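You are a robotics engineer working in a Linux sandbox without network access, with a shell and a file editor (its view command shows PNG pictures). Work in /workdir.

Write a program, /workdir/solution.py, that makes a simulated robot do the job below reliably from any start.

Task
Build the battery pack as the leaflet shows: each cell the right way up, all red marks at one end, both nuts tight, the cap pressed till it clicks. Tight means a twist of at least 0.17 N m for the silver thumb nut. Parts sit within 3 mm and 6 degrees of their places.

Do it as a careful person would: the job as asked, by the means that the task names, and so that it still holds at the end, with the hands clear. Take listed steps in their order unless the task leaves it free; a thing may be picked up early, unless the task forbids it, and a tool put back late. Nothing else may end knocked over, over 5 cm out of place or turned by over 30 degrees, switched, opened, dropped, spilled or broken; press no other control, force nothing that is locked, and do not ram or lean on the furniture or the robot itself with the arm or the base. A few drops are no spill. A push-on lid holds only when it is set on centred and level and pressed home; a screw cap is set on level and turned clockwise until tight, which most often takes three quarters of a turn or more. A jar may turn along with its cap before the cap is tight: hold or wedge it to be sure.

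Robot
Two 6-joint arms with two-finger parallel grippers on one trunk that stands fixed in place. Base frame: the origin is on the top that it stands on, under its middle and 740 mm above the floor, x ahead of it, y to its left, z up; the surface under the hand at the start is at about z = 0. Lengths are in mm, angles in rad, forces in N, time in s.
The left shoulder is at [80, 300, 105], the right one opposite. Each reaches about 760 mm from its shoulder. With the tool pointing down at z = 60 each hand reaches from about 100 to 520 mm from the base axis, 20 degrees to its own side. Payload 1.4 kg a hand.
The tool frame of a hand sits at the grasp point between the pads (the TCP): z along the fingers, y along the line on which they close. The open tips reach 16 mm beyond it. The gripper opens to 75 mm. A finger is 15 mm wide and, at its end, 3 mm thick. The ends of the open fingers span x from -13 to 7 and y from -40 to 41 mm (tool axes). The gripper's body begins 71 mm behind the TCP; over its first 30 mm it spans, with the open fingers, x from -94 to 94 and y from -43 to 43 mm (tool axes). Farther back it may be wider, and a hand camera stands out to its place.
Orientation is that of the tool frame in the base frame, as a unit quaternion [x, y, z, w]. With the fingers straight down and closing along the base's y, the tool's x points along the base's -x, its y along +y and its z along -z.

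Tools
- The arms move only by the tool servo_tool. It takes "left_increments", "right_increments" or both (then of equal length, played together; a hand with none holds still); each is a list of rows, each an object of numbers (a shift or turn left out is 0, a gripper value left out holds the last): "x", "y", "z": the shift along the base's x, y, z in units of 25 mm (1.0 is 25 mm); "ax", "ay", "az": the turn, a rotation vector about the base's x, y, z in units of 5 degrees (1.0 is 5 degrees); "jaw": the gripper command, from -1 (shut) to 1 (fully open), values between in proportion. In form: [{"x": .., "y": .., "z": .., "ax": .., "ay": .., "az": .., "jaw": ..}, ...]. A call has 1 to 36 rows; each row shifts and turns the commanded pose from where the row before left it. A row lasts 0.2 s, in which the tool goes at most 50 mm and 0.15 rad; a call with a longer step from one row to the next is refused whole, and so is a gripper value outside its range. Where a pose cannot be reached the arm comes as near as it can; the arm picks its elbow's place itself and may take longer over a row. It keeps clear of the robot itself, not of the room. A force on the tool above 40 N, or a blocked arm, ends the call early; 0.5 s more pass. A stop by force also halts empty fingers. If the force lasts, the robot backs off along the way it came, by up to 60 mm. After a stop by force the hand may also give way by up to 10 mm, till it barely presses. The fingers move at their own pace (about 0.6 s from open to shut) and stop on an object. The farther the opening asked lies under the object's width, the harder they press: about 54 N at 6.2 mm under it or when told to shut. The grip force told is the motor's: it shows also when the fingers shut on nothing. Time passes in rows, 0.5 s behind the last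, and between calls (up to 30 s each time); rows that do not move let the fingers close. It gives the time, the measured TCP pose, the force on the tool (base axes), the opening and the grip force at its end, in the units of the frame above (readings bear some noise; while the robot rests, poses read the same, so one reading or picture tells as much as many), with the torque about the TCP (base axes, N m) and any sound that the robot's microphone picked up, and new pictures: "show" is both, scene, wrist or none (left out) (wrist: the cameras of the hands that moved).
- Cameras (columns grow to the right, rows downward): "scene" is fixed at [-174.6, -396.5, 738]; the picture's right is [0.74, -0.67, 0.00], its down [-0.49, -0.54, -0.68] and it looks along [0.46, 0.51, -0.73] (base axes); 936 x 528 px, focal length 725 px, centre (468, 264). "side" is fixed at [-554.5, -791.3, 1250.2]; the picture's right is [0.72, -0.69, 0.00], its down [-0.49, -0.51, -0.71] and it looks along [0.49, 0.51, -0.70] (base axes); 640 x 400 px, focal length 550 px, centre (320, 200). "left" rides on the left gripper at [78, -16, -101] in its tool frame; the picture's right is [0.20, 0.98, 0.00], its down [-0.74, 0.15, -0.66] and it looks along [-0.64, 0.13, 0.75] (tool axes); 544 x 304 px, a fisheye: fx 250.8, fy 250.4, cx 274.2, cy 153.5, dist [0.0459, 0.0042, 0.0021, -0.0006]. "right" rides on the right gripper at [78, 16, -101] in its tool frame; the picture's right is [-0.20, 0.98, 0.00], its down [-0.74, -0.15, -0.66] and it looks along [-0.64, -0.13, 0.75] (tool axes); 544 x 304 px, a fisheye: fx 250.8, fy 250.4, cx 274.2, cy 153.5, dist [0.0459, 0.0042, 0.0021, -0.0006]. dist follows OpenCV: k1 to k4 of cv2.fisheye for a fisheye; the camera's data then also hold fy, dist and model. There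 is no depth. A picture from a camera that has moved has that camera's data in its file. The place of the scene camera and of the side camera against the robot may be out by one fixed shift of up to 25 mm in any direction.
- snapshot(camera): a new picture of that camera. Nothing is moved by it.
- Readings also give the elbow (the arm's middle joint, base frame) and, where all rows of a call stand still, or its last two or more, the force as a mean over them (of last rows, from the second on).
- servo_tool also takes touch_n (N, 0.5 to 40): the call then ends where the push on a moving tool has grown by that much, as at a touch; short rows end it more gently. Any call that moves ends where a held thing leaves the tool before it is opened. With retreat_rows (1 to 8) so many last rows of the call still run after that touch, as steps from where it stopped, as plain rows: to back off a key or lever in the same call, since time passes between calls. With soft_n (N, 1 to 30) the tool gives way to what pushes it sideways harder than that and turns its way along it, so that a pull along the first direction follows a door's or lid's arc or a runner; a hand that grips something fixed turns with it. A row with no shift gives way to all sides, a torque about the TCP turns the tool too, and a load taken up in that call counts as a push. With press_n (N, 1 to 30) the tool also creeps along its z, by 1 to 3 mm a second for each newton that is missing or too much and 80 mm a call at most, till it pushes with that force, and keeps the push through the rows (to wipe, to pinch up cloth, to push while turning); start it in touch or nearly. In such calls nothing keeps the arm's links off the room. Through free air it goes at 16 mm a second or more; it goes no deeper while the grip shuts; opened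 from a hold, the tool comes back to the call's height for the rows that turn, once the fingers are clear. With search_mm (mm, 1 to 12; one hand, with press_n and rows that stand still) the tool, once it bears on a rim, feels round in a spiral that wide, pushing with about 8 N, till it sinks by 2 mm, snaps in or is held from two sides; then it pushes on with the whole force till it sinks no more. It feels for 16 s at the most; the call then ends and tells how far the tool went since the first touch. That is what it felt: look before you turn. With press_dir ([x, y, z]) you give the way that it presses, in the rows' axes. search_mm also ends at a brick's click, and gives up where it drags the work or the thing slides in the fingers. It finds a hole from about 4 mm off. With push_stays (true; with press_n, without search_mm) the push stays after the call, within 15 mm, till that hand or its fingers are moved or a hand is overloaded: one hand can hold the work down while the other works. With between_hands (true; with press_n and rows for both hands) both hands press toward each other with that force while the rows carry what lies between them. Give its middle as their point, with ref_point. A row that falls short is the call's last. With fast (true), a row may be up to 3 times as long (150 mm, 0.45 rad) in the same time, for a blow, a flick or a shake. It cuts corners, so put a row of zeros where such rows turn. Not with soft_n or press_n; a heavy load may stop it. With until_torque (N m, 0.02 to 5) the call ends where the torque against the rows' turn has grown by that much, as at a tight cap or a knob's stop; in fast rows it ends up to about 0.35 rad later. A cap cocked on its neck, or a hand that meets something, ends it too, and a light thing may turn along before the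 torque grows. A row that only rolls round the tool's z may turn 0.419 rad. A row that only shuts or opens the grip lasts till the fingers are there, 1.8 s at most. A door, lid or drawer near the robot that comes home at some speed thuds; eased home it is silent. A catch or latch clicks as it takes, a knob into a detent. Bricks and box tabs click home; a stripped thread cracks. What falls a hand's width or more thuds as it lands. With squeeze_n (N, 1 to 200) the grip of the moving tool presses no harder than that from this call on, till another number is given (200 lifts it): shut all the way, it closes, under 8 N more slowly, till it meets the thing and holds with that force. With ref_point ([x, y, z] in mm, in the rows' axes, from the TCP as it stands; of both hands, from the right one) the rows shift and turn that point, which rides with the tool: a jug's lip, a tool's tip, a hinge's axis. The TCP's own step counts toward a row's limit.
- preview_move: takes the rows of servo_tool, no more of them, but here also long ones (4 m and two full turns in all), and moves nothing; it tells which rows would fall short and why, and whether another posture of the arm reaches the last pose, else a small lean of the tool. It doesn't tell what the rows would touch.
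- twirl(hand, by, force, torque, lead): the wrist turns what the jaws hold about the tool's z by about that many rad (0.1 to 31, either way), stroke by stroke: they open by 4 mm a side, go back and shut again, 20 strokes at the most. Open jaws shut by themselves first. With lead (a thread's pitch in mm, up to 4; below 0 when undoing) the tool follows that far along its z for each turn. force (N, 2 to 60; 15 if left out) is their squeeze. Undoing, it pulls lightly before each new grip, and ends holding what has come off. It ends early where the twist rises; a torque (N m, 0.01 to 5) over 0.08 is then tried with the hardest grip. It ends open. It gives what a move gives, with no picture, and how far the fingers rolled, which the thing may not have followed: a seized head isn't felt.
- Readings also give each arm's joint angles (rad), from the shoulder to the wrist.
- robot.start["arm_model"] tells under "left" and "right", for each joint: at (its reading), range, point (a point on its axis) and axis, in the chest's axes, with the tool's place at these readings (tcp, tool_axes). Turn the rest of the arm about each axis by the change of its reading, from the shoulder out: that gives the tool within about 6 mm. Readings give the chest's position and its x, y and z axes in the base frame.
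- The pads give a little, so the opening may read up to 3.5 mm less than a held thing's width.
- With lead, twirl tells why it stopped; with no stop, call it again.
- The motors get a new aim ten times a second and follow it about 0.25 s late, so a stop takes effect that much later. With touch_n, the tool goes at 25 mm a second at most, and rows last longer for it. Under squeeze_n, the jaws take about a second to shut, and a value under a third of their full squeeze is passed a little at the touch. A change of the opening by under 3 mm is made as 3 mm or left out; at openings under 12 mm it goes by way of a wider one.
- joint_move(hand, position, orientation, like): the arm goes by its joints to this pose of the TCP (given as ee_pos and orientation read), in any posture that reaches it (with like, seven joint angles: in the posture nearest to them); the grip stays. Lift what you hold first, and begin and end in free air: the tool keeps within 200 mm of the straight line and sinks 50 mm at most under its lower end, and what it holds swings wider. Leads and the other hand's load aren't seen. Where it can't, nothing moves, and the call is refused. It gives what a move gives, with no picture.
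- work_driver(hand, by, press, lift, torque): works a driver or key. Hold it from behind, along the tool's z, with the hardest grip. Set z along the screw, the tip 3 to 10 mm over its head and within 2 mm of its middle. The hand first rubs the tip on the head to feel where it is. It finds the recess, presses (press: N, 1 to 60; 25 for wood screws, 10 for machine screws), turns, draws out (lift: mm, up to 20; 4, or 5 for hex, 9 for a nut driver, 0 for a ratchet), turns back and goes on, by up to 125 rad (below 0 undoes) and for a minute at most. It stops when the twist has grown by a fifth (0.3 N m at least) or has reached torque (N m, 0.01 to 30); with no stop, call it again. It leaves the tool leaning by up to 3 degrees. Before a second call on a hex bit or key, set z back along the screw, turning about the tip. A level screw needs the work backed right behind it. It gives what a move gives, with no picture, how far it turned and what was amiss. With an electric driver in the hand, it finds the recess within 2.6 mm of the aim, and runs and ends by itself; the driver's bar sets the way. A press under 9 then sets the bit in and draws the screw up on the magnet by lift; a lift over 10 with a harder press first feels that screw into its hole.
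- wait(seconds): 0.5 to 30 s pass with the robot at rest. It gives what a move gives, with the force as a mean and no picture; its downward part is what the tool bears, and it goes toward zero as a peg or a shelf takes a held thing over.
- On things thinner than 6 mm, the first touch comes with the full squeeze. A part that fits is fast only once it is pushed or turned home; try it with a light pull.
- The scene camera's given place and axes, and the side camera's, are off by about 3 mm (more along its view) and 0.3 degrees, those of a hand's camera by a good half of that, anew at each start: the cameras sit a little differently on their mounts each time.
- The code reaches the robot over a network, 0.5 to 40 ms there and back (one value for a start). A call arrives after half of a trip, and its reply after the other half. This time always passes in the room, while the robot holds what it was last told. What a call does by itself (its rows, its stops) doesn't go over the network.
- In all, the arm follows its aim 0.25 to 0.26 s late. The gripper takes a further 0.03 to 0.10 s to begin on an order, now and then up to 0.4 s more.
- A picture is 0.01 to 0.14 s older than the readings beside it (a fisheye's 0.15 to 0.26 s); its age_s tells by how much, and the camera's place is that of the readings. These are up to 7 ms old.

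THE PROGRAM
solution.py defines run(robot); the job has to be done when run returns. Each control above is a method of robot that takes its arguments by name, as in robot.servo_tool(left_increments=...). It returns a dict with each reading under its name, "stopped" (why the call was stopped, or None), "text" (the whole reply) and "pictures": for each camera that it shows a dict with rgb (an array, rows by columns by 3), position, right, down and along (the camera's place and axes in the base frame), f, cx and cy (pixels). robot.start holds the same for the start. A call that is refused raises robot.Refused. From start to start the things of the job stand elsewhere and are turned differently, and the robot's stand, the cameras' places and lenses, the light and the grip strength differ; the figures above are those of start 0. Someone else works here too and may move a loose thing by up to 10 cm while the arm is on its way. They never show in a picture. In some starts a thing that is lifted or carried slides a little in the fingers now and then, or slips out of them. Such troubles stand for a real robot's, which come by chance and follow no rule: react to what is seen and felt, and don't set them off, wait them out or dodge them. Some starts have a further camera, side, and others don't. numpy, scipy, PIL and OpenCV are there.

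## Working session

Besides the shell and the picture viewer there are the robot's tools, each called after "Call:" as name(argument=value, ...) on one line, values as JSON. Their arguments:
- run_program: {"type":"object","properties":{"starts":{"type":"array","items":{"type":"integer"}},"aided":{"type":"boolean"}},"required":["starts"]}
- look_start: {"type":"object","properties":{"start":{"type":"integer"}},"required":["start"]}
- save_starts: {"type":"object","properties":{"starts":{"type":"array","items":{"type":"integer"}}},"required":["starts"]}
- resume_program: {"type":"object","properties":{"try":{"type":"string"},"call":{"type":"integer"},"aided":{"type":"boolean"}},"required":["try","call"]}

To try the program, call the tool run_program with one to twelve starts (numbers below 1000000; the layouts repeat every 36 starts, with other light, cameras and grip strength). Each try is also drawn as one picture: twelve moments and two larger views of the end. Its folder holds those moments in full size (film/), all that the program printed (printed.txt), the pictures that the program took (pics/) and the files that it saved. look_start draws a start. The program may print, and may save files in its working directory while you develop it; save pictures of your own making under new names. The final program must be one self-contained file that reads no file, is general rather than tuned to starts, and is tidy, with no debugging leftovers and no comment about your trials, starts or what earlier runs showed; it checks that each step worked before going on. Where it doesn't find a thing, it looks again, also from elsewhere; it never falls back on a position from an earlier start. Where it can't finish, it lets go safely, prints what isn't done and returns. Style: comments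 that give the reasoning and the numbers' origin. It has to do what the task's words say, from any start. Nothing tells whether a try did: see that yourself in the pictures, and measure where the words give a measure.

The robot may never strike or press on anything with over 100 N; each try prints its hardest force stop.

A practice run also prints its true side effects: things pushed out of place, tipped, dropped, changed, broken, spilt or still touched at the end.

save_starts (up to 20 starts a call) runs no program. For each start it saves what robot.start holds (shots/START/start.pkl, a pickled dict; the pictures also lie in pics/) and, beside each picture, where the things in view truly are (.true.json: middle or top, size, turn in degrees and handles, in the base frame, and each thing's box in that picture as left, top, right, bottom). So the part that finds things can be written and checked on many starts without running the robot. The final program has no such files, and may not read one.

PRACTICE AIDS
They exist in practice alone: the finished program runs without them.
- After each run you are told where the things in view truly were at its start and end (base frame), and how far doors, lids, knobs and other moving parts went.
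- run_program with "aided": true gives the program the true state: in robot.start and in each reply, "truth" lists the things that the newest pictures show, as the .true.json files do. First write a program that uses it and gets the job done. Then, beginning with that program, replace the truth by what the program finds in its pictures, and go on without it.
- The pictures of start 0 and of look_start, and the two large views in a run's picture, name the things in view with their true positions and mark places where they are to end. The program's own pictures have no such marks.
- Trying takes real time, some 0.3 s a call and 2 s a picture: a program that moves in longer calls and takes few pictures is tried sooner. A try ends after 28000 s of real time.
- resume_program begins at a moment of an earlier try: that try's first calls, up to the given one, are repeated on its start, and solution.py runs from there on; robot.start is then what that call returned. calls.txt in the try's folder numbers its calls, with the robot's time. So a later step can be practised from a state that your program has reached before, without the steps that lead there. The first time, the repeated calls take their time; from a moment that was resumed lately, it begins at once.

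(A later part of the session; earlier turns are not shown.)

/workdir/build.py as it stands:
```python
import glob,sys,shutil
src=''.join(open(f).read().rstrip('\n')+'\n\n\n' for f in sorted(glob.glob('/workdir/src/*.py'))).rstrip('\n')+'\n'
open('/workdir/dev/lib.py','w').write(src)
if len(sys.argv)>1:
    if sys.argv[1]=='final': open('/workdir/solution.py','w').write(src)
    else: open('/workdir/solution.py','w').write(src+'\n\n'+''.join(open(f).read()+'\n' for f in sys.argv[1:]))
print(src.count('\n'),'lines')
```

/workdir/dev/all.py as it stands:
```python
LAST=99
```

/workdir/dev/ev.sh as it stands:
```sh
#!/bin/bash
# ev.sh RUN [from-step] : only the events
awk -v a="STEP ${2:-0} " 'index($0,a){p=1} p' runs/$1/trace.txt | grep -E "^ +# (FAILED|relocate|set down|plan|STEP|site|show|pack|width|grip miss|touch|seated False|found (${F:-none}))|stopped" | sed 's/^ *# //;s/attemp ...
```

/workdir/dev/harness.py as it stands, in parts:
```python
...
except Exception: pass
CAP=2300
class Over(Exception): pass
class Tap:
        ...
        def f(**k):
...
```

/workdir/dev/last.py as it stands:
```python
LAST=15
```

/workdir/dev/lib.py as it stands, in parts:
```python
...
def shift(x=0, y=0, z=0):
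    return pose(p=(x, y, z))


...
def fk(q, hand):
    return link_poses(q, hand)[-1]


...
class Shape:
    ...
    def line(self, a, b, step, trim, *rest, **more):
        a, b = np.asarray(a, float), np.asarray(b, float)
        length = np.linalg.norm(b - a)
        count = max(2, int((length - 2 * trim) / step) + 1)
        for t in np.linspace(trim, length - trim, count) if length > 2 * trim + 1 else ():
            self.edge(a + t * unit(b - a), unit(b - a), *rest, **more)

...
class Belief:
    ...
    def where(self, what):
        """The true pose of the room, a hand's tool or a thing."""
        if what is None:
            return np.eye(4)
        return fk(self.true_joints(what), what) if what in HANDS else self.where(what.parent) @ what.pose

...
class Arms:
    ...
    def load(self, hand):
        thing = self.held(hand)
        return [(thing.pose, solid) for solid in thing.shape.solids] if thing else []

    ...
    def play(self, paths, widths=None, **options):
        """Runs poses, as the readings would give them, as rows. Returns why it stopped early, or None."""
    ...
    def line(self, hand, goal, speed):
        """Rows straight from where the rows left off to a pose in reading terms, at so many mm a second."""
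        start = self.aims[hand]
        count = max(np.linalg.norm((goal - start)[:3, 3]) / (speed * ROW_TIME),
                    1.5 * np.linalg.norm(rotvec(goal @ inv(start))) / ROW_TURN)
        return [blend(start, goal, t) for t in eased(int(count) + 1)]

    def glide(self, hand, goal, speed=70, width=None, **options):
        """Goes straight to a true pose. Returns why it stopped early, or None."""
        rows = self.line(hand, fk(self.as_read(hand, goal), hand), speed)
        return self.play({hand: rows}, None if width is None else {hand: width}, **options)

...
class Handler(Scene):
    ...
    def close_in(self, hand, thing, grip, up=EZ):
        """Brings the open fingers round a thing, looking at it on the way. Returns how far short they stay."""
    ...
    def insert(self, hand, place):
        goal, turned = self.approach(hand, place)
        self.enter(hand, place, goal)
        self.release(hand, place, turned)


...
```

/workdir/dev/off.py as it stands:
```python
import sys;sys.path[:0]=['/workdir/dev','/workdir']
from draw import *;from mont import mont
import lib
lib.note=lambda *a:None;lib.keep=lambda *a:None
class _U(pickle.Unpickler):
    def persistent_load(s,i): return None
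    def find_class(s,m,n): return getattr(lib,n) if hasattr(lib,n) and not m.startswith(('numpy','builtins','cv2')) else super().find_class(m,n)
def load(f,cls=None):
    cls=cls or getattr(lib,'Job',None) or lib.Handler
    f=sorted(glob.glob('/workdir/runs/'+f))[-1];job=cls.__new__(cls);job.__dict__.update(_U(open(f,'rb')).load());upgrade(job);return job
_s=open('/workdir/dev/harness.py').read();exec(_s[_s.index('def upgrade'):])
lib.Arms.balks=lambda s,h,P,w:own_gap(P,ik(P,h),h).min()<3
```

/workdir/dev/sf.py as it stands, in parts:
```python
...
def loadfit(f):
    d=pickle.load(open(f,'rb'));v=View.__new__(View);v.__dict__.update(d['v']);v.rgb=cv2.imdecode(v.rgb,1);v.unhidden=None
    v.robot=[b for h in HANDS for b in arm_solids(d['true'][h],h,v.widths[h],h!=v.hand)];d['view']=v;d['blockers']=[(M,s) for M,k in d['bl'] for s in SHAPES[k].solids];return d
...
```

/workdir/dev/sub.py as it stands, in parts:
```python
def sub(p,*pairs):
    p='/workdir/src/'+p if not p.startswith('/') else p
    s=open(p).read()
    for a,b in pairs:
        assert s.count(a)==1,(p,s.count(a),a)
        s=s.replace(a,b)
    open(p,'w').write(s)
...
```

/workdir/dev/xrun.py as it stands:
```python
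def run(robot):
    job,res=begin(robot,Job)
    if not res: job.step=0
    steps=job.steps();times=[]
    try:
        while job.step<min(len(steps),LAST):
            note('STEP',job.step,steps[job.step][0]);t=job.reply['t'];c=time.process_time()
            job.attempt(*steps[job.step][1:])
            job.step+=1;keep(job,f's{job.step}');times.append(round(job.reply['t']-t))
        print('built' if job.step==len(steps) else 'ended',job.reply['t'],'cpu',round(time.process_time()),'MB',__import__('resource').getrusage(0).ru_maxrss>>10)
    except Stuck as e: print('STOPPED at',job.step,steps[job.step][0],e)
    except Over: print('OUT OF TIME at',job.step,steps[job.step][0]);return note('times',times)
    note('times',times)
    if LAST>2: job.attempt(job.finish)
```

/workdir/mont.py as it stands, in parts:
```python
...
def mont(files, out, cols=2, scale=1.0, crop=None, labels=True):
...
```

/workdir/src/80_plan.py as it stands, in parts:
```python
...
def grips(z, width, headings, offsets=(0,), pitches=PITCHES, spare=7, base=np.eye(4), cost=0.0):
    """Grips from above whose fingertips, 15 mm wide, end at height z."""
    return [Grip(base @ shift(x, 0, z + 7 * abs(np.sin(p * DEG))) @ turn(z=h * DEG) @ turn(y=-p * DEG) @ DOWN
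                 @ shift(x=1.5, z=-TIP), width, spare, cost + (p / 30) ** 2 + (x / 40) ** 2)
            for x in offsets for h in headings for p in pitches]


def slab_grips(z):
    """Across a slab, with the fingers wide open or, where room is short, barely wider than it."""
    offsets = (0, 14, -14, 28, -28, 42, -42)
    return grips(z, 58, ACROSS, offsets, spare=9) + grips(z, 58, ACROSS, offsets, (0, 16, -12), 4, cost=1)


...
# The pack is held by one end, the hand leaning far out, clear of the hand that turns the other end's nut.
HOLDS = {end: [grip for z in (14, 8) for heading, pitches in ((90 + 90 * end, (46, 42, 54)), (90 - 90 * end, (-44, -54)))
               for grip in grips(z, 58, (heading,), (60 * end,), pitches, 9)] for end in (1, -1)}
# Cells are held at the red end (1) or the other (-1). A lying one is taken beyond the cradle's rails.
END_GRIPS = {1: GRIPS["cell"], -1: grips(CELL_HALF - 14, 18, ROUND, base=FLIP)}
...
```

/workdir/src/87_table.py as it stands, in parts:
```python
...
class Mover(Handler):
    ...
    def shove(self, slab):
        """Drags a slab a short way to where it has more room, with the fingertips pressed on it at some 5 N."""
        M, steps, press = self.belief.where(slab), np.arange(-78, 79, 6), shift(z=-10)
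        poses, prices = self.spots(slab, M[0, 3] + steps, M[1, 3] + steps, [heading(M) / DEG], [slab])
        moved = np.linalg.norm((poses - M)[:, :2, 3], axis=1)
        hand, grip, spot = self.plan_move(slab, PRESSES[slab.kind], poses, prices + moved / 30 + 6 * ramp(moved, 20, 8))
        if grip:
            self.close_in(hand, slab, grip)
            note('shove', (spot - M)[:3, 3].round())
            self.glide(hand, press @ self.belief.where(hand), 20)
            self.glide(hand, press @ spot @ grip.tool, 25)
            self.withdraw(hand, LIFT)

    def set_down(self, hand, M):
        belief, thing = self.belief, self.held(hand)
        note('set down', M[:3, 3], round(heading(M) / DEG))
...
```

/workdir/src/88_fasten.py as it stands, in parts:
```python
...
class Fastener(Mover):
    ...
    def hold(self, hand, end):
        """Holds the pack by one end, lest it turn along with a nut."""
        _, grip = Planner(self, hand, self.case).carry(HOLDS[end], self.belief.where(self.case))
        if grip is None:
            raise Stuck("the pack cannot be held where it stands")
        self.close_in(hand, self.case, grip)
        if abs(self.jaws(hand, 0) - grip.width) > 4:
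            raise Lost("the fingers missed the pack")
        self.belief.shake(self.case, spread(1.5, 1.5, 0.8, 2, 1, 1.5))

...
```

```bash
cd /workdir && grep -B14 -A3 "grip miss \[ 5.2" runs/044_start58/trace.txt | cut -c1-200; grep -E "fit[0-9]+ . case" runs/044_start58/trace.txt | sed 's/.*# //' | cut -c1-80 | head -50 | awk '{printf "%s %s %s %s %s%s%s; ",$2,$4,$5,$6,$7,$8,$9}'
```

```text
   # STEP 21 tighten the second nut
1047 t1714.1 attempt>run_down>park>travel n18  l[263.0, 358.2, 236.6] F[0, -1, -4] w32.6  stops so far: 1, the hardest at 40 N
1048 t1719.7 attempt>run_down>hold>close_in>travel n22  r[255.1, -95.1, 74.6] F[0, -2, 0] w75.0  stops so far: 1, the hardest at 40 N
1049 t1720.5 attempt>run_down>hold>close_in>see>look n1 {'show': 'wrist'} r[255.2, -95.3, 74.6] F[0, 0, 1] w75.0  stops so far: 1, the hardest at 40 N
   # fit56 r case q0.73 n127 ok d[-0.3, -0.5, -0.1] [0.1, -0.2, -0.1] sd[1.0, 1.5, 1.1]
1050 t1721.5 attempt>run_down>hold>close_in>glide n2  r[255.0, -95.8, 52.0] F[0, 0, 1] w75.0  stops so far: 1, the hardest at 40 N
1051 t1722.2 attempt>run_down>hold>close_in>see>look n1 {'show': 'wrist'} r[255.1, -95.9, 52.1] F[0, 0, 1] w75.0  stops so far: 1, the hardest at 40 N
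   # fit57 r case q0.75 n109 ok d[-0.5, -0.5, -0.3] [0.2, -0.3, -0.1] sd[0.5, 1.0, 0.9]
1052 t1723.4 attempt>run_down>hold>close_in>glide n3  r[256.5, -95.6, 41.0] F[3, -3, 5] w75.0  stops so far: 1, the hardest at 40 N
1053 t1724.1 attempt>run_down>hold>close_in>settle n1  r[259.1, -96.7, 41.2] F[2, -1, 11] w75.0  stops so far: 1, the hardest at 40 N
1054 t1724.8 attempt>run_down>hold>close_in>settle n1  r[258.4, -96.9, 42.1] F[2, -1, 12] w75.0  stops so far: 1, the hardest at 40 N
1055 t1725.5 attempt>run_down>hold>close_in>settle n1  r[258.2, -96.6, 42.0] F[0, -2, 17] w75.0  stops so far: 1, the hardest at 40 N
1056 t1726.3 attempt>run_down>hold>close_in>settle n1  r[258.0, -96.5, 41.7] F[2, -2, 19] w75.0  stops so far: 1, the hardest at 40 N
1057 t1727.0 attempt>run_down>hold>close_in>settle n1  r[258.2, -97.2, 41.6] F[-1, -1, 21] w75.0  stops so far: 1, the hardest at 40 N
   # grip miss [ 5.2  2.3 -4.1]
1058 t1728.6 attempt>run_down>hold>jaws n2  r[253.3, -96.5, 42.1] F[-2, -1, 22] w57.3  stops so far: 1, the hardest at 40 N
   # span 324 416
1059 t1732.3 attempt>run_down>screw>travel n13  l[221.5, 28.7, 146.0] F[0, 2, 0] w35.7  stops so far: 1, the hardest at 40 N
r q0.77 n34 ok d[-0.0,0.1,0.2]; r q0.00 n0 BAD d[0.0,0.0,0.0]; r q0.00 n0 BAD d[0.0,0.0,0.0]; r q0.86 n14 ok d[0.5,-1.1,0.0]; r q0.84 n80 ok d[-0.0,0.3,0.9]; r q0.00 n0 BAD d[0.0,0.0,0.0]; r q0.62 n17 ok d[-0.9,0.4,-0.3]; r q0.78 n194 ok d[0.5,0.3,-0.2]; r q0.78 n180 ok d[0.2,-0.1,0.1]; r q0.80 n185 ok d[-0.7,-0.5,-0.1]; r q0.80 n189 ok d[0.4,0.2,-0.1]; l q0.59 n160 ok d[-1.4,0.6,0.3]; l q0.52 n143 ok d[-0.5,-0.8,0.5]; r q0.66 n258 ok d[0.1,0.1,-0.4]; r q0.78 n267 ok d[-0.8,2.1,-0.3]; l q0.73 n116 ok d[-1.2,1.6,0.2]; l q0.75 n115 ok d[0.2,-0.9,0.2]; l q0.69 n118 ok d[-0.3,0.8,0.6]; l q0.76 n131 ok d[0.2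,-0.4,0.0]; r q0.73 n127 ok d[-0.3,-0.5,-0.1]; r q0.75 n109 ok d[-0.5,-0.5,-0.3]; l q0.80 n92 ok d[0.7,3.2,-0.2]; l q0.78 n261 ok d[3.0,-1.2,0.6]; l q0.54 n134 ok d[1.5,-1.4,0.0]; l q0.61 n131 ok d[0.2,-0.8,0.3]; r q0.67 n232 ok d[1.2,0.8,-0.1]; r q0.69 n97 ok d[0.2,1.6,-0.7]; r q0.80 n99 ok d[0.0,0.6,-0.2]; r q0.75 n106 ok d[0.3,0.0,0.1]; r q0.78 n98 ok d[-0.8,-0.7,0.3]; r q0.83 n83 ok d[-0.0,-0.1,0.2]; 
```

```bash
cd /workdir && ./py - <<'EOF'
import sys;sys.path[:0]=['/workdir/dev','/workdir']
from sf import *
ims=[]
for i in (56,57,58):
    d=loadfit(f'/workdir/runs/044_start58/fits/{i:03d}.pkl');ims.append(cv2.resize(d['view'].rgb[...,::-1],None,fx=1.6,fy=1.6))
    T=fk(d['true']['right'],'right');print(i,T[:3,3],T[:3,2],T[:3,0],d['true']['right'])
fs=sorted(glob.glob('/workdir/runs/044_start58/film/*'));print([f[-12:] for f in fs])
ims.append(cv2.resize(cv2.imread(fs[-3]),(870,486)))
mont(ims,'/workdir/v/a.png',2,1)
EOF
```

```text
56 [251.84 -98.05  70.45] [-0.18  0.67 -0.72] [-0.2   0.7   0.69] [0.26 0.02 0.78 0.78 0.76 1.55]
57 [251.33 -98.45  48.27] [-0.18  0.67 -0.72] [-0.2   0.69  0.69] [0.25 0.08 0.83 0.68 0.76 1.55]
58 [249.56 -99.16  38.46] [-0.19  0.69 -0.7 ] [-0.19  0.67  0.72] [0.24 0.12 0.86 0.62 0.8  1.53]
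['lm/00_0s.png', 'm/01_66s.png', '/02_117s.png', '/03_194s.png', '/04_309s.png', '/05_493s.png', '/06_778s.png', '/07_962s.png', '08_1195s.png', '09_1469s.png', '10_1813s.png', '11_2210s.png']
```

View /workdir/v/a.png

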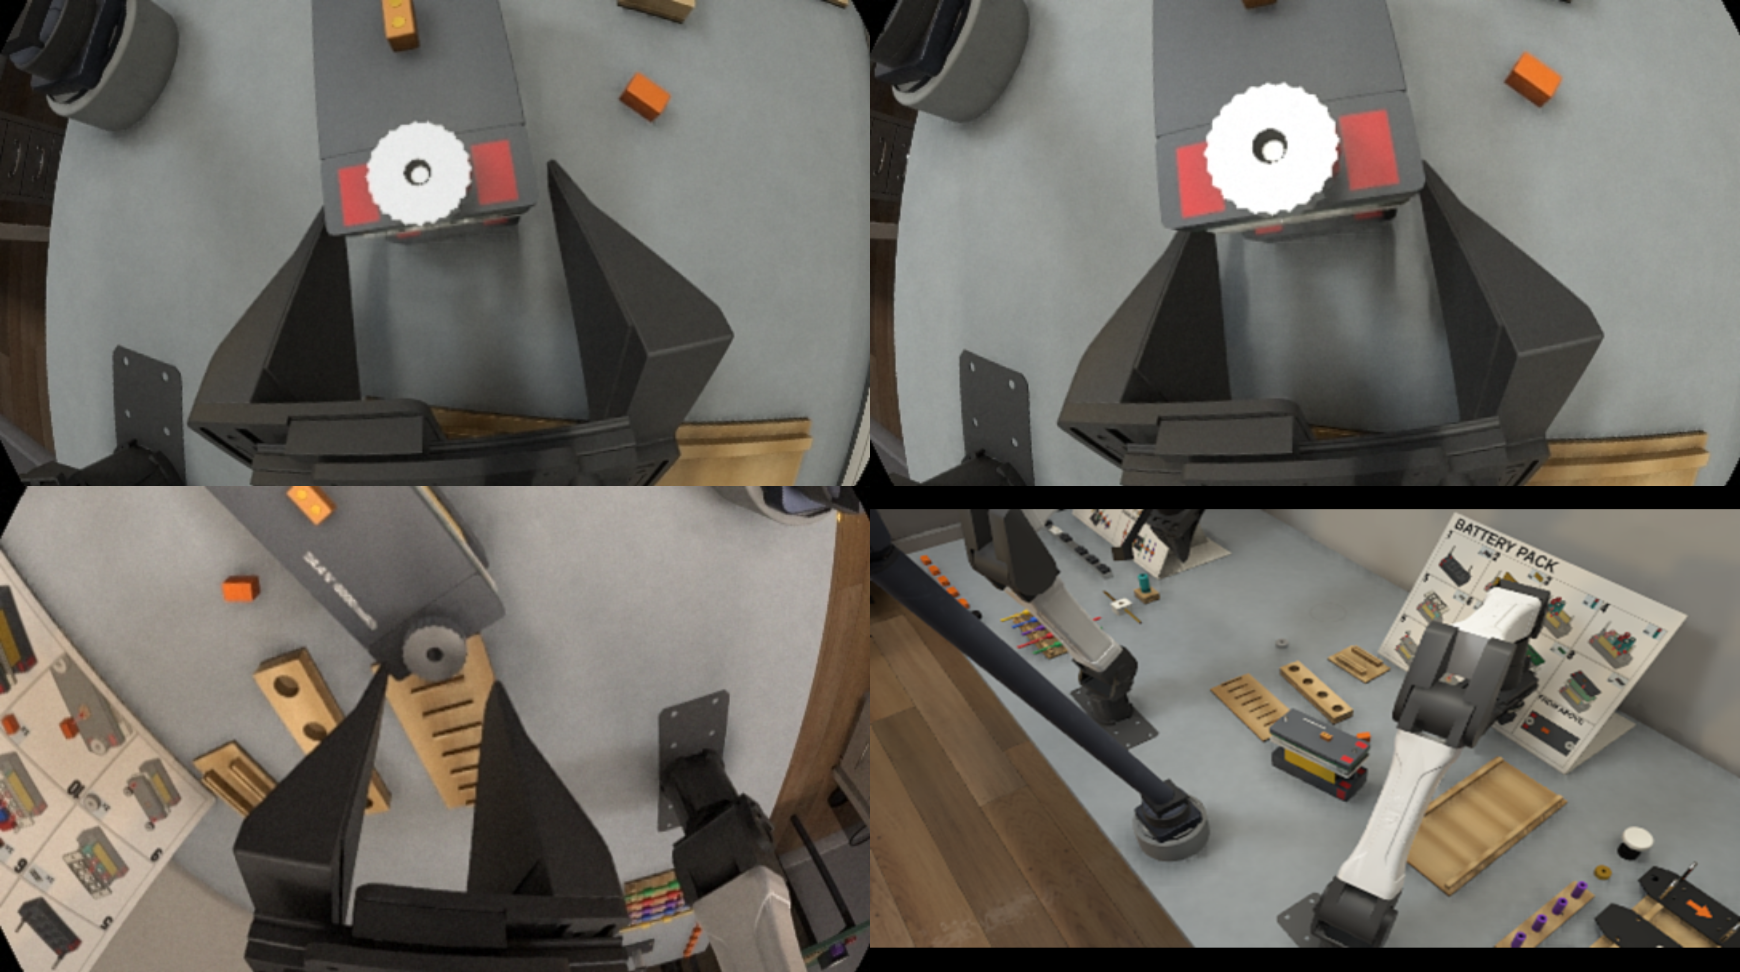

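```bash
cd /workdir && cat > /tmp/e3.py <<'EOF'
import sys;sys.path.insert(0,'/workdir/dev')
from sub import *
sub('80_plan.py',('''HOLDS = {end: [grip for z in (14, 8) for heading, pitches in ((90 + 90 * end, (46, 42, 54)), (90 - 90 * end, (-44, -54)))
               for grip in grips(z, 58, (heading,), (60 * end,), pitches, 9)] for end in (1, -1)}
''','''HOLDS = {end: [grip for z in (14, 8, 20) for h, pitches in ((90 + 90 * end, (46, 42, 54)), (90 - 90 * end, (-44, -54)))
               for grip in grips(z, 58, (h,), (60 * end,), pitches, 9, cost=0.5 * (z > 14))] for end in (1, -1)}
'''))
sub('88_fasten.py',('''        self.close_in(hand, self.case, grip)
''','''        if self.close_in(hand, self.case, grip) > 2:        # the hand must not lean on what has stopped it
            self.glide(hand, shift(z=1) @ self.belief.where(hand), 20)
'''))
sub('87_table.py',('''            self.glide(hand, press @ spot @ grip.tool, 25)
''','''            self.glide(hand, press @ spot @ grip.tool, 25)
            for _ in range(3):      # the arm gives, so the aim moves on by what is missing
                lag = np.clip((spot @ grip.tool - self.belief.where(hand))[:2, 3], -10, 10)
                self.play({hand: self.line(hand, shift(*lag) @ self.aims[hand], 25)})
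'''),('shift(z=-10)','shift(z=-7)'),('at some 5 N','at a few newtons'))
EOF
./py /tmp/e3.py && python3 build.py dev/harness.py dev/xrun.py dev/all.py && echo "LAST=17" > dev/last.py && python3 build.py dev/harness.py dev/xrun.py dev/last.py
```

```text
2563 lines
2563 lines
```

Call:
resume_program(try="043_start58", call=740)

```text
start 58: the program ran to its end; ended at 1405 s after 132 calls; force stops 0; side effects: none; picture: runs/045_start58/film.png
truly, at the start (base frame, mm): cell case middle [136.0, 4.0, 51.0], turned 66.0 degrees; teal cell middle [414.0, 217.0, 33.0], turned 66.0 degrees; teal cell middle [361.0, 148.0, 39.0], turned -95.0 degrees; teal cell middle [261.0, 232.0, 15.0], turned -93.0 degrees; teal cell middle [259.0, 187.0, 15.0], turned -93.0 degrees; teal cell middle [357.0, 104.0, 39.0], turned -95.0 degrees; teal cell middle [353.0, 59.0, 39.0], turned -95.0 degrees; teal cell middle [257.0, 140.0, 15.0], turned -93.0 degrees; teal cell middle [255.0, 97.0, 15.0], turned -93.0 degrees; yellow side panel middle [459.0, 144.0, 31.0], turned -87.0 degrees; yellow side panel middle [499.0, 146.0, 31.0], turned -87.0 degrees; white cell frame middle [421.0, -65.0, 5.0], turned 60.0 degrees; blue bridge plate middle [498.0, 8.0, 6.0], turned -97.0 degrees; black contact plate middle [325.0, 286.0, 6.0], turned -100.0 degrees; green balance board middle [353.0, -349.0, 6.0], turned -176.0 degrees; grey pack cover middle [195.0, -202.0, 18.0], turned 137.0 degrees
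truly, at the end (base frame, mm): cell case middle [239.0, -30.0, 51.0], turned 106.0 degrees; teal cell middle [218.0, 2.0, 37.0], turned -39.0 degrees; teal cell middle [241.0, 8.0, 37.0], turned 51.0 degrees; yellow side panel middle [215.0, -38.0, 37.0], turned -74.0 degrees; yellow side panel middle [263.0, -23.0, 37.0], turned -75.0 degrees; white cell frame middle [239.0, -30.0, 68.0], turned 106.0 degrees; red contact plate middle [248.0, -64.0, 75.0], turned 106.0 degrees; blue bridge plate middle [239.0, -30.0, 75.0], turned 106.0 degrees; black contact plate middle [229.0, 6.0, 75.0], turned 106.0 degrees; green balance board middle [239.0, -30.0, 84.0], turned 105.0 degrees; grey pack cover middle [426.0, -38.0, 9.0], turned 120.0 degrees; silver thumb nut middle [404.0, 281.0, 6.0], turned -5.0 degrees; silver thumb nut middle [466.0, -134.0, 6.0], turned 179.0 degrees; orange socket cap middle [343.0, -16.0, 7.0], turned 152.0 degrees; purple standoff middle [270.0, -418.0, 21.0], turned -90.0 degrees; purple standoff middle [230.0, -418.0, 21.0], turned -90.0 degrees
1193 s: no hand can get at the board
1289 s: no hand can get at the board
ended 1398.7 cpu 28 MB 194
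```

```bash
cd /workdir && F=board N=70 dev/ev.sh 045_start58 16; grep -A6 "# shove" runs/045_start58/trace.txt | cut -c1-100;  ./py - <<'EOF'
import sys;sys.path[:0]=['/workdir/dev','/workdir']
from sf import *
ims=[]
fs=[f for f in sorted(glob.glob('/workdir/runs/045_start58/fits/*.pkl')) if pickle.load(open(f,'rb'))['kind']=='board']
for f in fs[0:12:2]:
    d=loadfit(f);ims.append(d['view'].rgb[...,::-1].copy())
mont(ims,'/workdir/v/a.png',3,1)
EOF
```

```text
STEP 16 board at x 0, y 0;plan board right 5.15 pitch 12 [-44.   0.  15.];grip miss [ 1.   0.1 -6.5];FAILED no hand can get at the board;relocate board right 3.1 [ 6. -1. 20.];grip miss [ 0.3 -0.4  0.6];pack 0.92 [ 0.28 -1.36  0.69 -0.02 -0.   -0.  ];found board [ 329. -355.   -2.] -177 1 0.63;plan board right 6.19 pitch 12 [-30.   0.  15.];grip miss [ 0.8  1.4 -4.1];FAILED no hand can get at the board;relocate board right 4.06 [ 9.  5. 20.];grip miss [ 0.2  0.3 -1.2];pack 0.94 [-0.03  0.64 -0.    0.01  0.    0.  ];found board [ 354. -356.   -3.] -177 1 0.65;plan board right 6.89 pitch 12 [-44.   0.  15.];grip miss [ 0.8  0.6 -0.4];width 56.8 of 58;
   # shove [-18. -12.  -3.]
764 t1211.7 attempt>shove>glide n3  r[346.4, -343.1, 22.2] F[1, -3, 9] w0.0  stops so far: 1, the ha
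765 t1213.2 attempt>shove>glide n5  r[342.3, -346.2, 22.7] F[3, 0, 4] w0.0  stops so far: 1, the har
766 t1214.3 attempt>shove n3  r[328.9, -356.3, 19.7] F[2, 1, 3] w0.0  stops so far: 1, the hardest a
767 t1215.0 attempt>shove n1  r[327.9, -355.2, 19.9] F[-1, 1, 4] w0.0  stops so far: 1, the hardest 
768 t1215.8 attempt>shove n1  r[327.5, -355.0, 19.9] F[1, 0, 3] w0.0  stops so far: 1, the hardest a
769 t1217.1 attempt>shove>withdraw>glide n4  r[323.1, -352.7, 56.7] F[-2, 1, -1] w0.0  stops so far:
--
   # shove [24.  0.  0.]
812 t1302.3 attempt>shove>glide n3  r[327.4, -358.0, 22.3] F[-4, 1, 7] w0.0  stops so far: 1, the ha
813 t1303.9 attempt>shove>glide n5  r[344.5, -358.1, 22.0] F[-4, 0, 8] w0.0  stops so far: 1, the ha
814 t1304.8 attempt>shove n2  r[349.2, -357.6, 22.0] F[-4, -1, 7] w0.0  stops so far: 1, the hardest
815 t1305.5 attempt>shove n1  r[349.2, -358.4, 22.1] F[-5, 1, 8] w0.0  stops so far: 1, the hardest 
816 t1306.2 attempt>shove n1  r[352.8, -358.6, 22.1] F[-4, 0, 7] w0.0  stops so far: 1, the hardest 
817 t1307.8 attempt>shove>withdraw>glide n5  r[351.2, -358.4, 59.3] F[-2, 1, -2] w0.0  stops so far:
```

View /workdir/v/a.png

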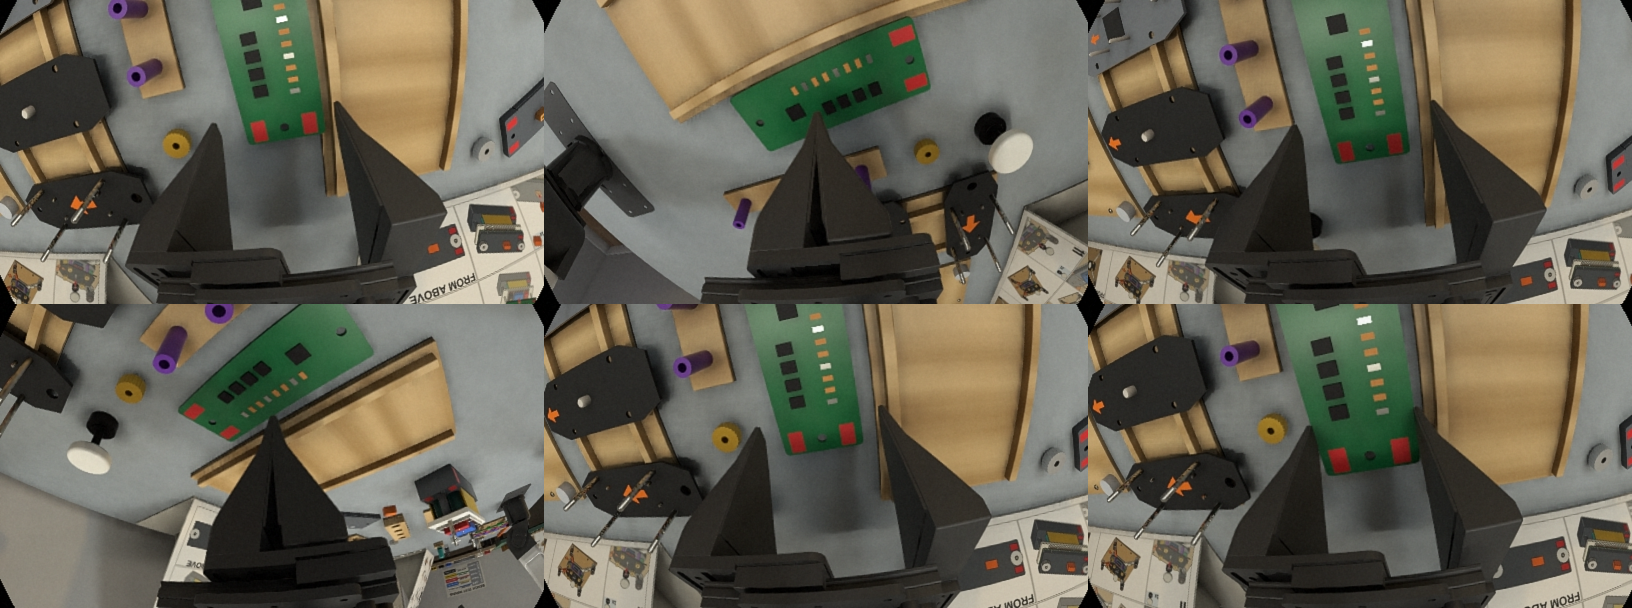

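```bash
cd /workdir && sed -i 's/(0, 16, -12), 4, cost=1)/(0, 16, -12), 4, cost=0.4)/' src/80_plan.py && echo "LAST=18" > dev/last.py && python3 build.py dev/harness.py dev/xrun.py dev/last.py && echo /workdir/runs/043_start30/keep/0640_s17.pkl > resume.txt
```

```text
2563 lines
```

Call:
resume_program(try="043_start30", call=640)

```text
start 30: the program ran to its end; ended at 946 s after 51 calls; force stops 0; side effects: none; picture: runs/046_start30/film.png
truly, at the start (base frame, mm): cell case middle [380.0, -20.0, 51.0], turned -169.0 degrees; teal cell middle [359.0, 293.0, 33.0], turned 99.0 degrees; teal cell middle [370.0, 185.0, 39.0], turned -91.0 degrees; teal cell middle [183.0, 239.0, 15.0], turned -60.0 degrees; teal cell middle [205.0, 200.0, 15.0], turned -60.0 degrees; teal cell middle [369.0, 140.0, 39.0], turned -91.0 degrees; teal cell middle [369.0, 95.0, 39.0], turned -91.0 degrees; teal cell middle [229.0, 159.0, 15.0], turned -60.0 degrees; teal cell middle [250.0, 122.0, 15.0], turned -60.0 degrees; yellow side panel middle [457.0, 202.0, 31.0], turned -94.0 degrees; yellow side panel middle [497.0, 199.0, 31.0], turned -94.0 degrees; white cell frame middle [202.0, -24.0, 16.0], turned 38.0 degrees; red contact plate middle [452.0, 85.0, 6.0], turned 134.0 degrees; blue bridge plate middle [207.0, -94.0, 6.0], turned -141.0 degrees; black contact plate middle [467.0, 326.0, 6.0], turned 82.0 degrees; green balance board middle [255.0, -203.0, 14.0], turned 21.0 degrees
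truly, at the end (base frame, mm): cell case middle [293.0, -9.0, 51.0], turned 106.0 degrees; teal cell middle [291.0, -48.0, 37.0], turned 55.0 degrees; teal cell middle [278.0, -1.0, 37.0], turned -135.0 degrees; teal cell middle [272.0, 22.0, 37.0], turned 175.0 degrees; teal cell middle [285.0, -24.0, 37.0], turned -128.0 degrees; teal cell middle [301.0, 5.0, 37.0], turned -166.0 degrees; teal cell middle [314.0, -41.0, 37.0], turned -60.0 degrees; teal cell middle [295.0, 29.0, 37.0], turned -9.0 degrees; teal cell middle [308.0, -17.0, 37.0], turned -52.0 degrees; yellow side panel middle [318.0, -2.0, 37.0], turned -74.0 degrees; yellow side panel middle [269.0, -16.0, 37.0], turned -74.0 degrees; white cell frame middle [293.0, -9.0, 68.0], turned 106.0 degrees; red contact plate middle [302.0, -44.0, 75.0], turned 106.0 degrees; blue bridge plate middle [292.0, -9.0, 75.0], turned -74.0 degrees; black contact plate middle [284.0, 25.0, 75.0], turned -74.0 degrees; green balance board middle [293.0, -9.0, 84.0], turned 106.0 degrees
ended 939.2 cpu 4 MB 140
```

```bash
cd /workdir && grep -E "^ +#" runs/046_start30/trace.txt | sed 's/^ *# //' | cut -c1-100; ./py dev/sf.py 046_start30 k=1.6 w=340 h=300 c=3 0 2 4 5 7 9
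```

```text
STEP 17 put in the cover at x 0, y 0 of the case
relocate cover right 6.03 [-12. -12.  26.]
fit0 r cover q0.83 n175 ok d[2.0, 1.0, -0.2] [-0.2, -0.1, -0.1] sd[1.3, 1.2, 1.6]
fit1 r cover q0.79 n175 ok d[0.2, 0.4, -0.1] [-0.2, 0.0, 0.0] sd[0.6, 0.9, 0.9]
grip miss [ 0.3 -0.3  0.2]
width 14.7 of 15.6
fit2 r cover q0.75 n154 ok d[-0.1, 0.6, 0.7] [0.2, 0.2, 0.2] sd[0.5, 1.2, 1.1]
set down [460.  20.   0.] -120
fit3 r cover q0.86 n154 ok d[-0.0, -0.0, -0.0] [0.0, 0.0, 0.0] sd[0.2, 0.7, 0.4]
height -0.2
fit4 r cover q0.95 n175 ok d[2.3, -0.4, -0.3] [-0.4, -0.2, 0.0] sd[2.7, 2.7, 1.5]
plan cover left 1.64 pitch 8 [18. -0. 18.]
fit5 l cover q0.85 n148 ok d[2.7, -0.3, -2.7] [-0.4, -0.3, -0.0] sd[1.6, 1.7, 1.4]
fit6 l cover q0.83 n159 ok d[0.4, -0.6, -1.5] [-0.3, -0.2, 0.0] sd[0.8, 0.9, 1.2]
grip miss [ 0.3 -0.5 -0.2]
width 57.0 of 58
fit7 l cover q0.82 n144 ok d[0.5, -0.1, -0.8] [-0.6, -0.1, 0.2] sd[0.9, 0.5, 1.3]
fit8 l case q0.84 n124 ok d[0.2, 1.1, 0.4] [0.2, -0.1, 0.0] sd[1.3, 1.3, 1.1]
fit9 l cover q0.77 n144 ok d[0.0, 0.0, 0.0] [-0.0, 0.0, -0.0] sd[0.5, 0.2, 0.6]
fit10 l case q0.70 n26 ok d[-0.4, 0.2, 0.2] [-0.0, 0.1, 0.0] sd[1.2, 1.1, 1.1]
fit11 l cover q0.78 n144 ok d[0.0, 0.0, 0.0] [0.0, 0.0, -0.0] sd[0.5, 0.2, 0.6]
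hover [-0.1  0.  -1.6]
lower 98.0 [-0.7 -0.7 -0.5]
lower 84.5 [-0.2 -0.4  0.7]
fit12 l case q0.54 n40 ok d[-0.2, -0.1, -0.2] [-0.0, -0.0, 0.0] sd[1.2, 1.0, 1.1]
fit13 l cover q0.74 n148 ok d[0.2, -0.1, 0.7] [0.7, -0.1, 0.0] sd[1.1, 1.1, 2.1]
seated True [ 0.1 -0.1  0.6] [ 0.7 -0.1 -0. ]
times [64]
```

View /workdir/v/a.png

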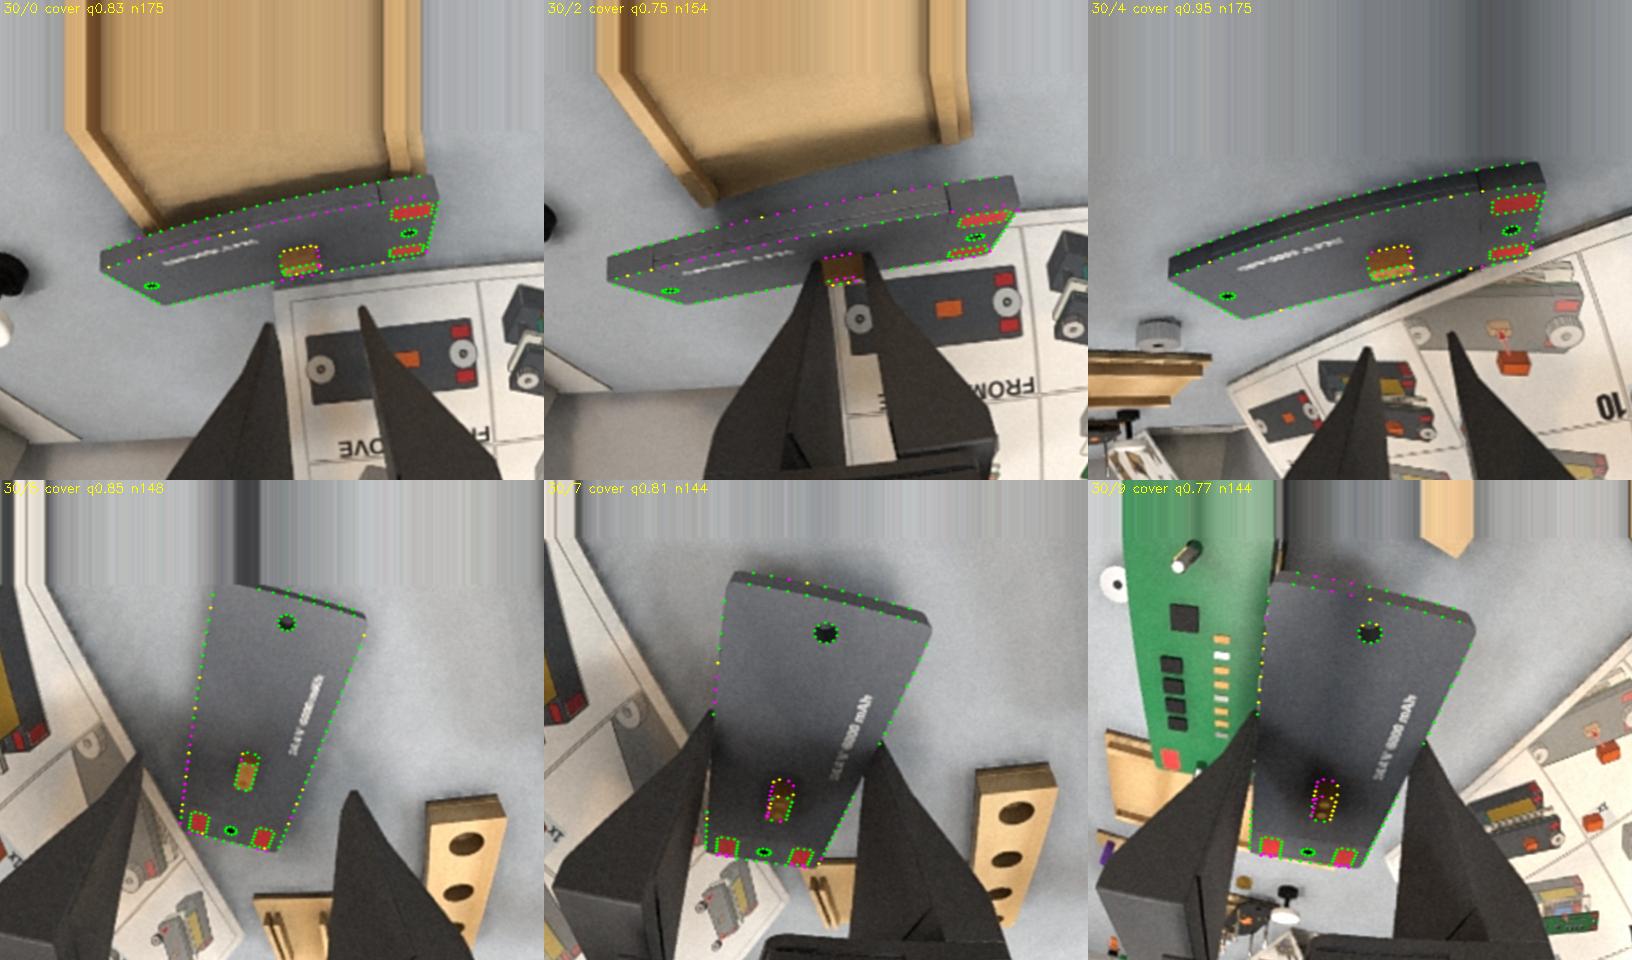

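```bash
cd /workdir && sed -i 's/^CAP=2300/CAP=3200/' dev/harness.py && python3 build.py dev/harness.py dev/xrun.py dev/all.py && ./py dev/dry.py 042_start16 2>&1 | tail -3 | cut -c1-600; df -h /workdir | tail -1
```

```text
2563 lines
== 042_start16 case [298.  96.] -88 missing ['nut', 'cap'] cpu 73 sim 627
1:site 12.8 7.2; 1:relocate nut left 1.06 [ 0.  2. 20.]; 1:set down [460. 180.   0.] 180; 1:relocate board left 2.47 [30. -0. 14.]; 1:set down [240. 440.   0.] 180; 1:SURVEY; 1:site 12.8 2.9; 1:relocate case left 3.18 [-6.  0. 36.]; 1:set down [226.  48.   0.] -90; 16:relocate board left 0.52 [ 2. -0. 14.]; 16:set down [180. 560.   0.] -30; 20:SURVEY; 20:SURVEY; 20:SURVEY; 20:SURVEY; 20:SURVEY; 20:FAILED no nut is to be seen; 20:SURVEY; 20:FAILED no nut is to be seen; 20:GAVE UP put in the nut at x 60, y 0 of the case; 21:GAVE UP tighten the second nut; 23:SURVEY; 23:SURVEY; 23:SURVEY; 23:SURV
/dev/vda        252G  8.0G   74G  10% /
```

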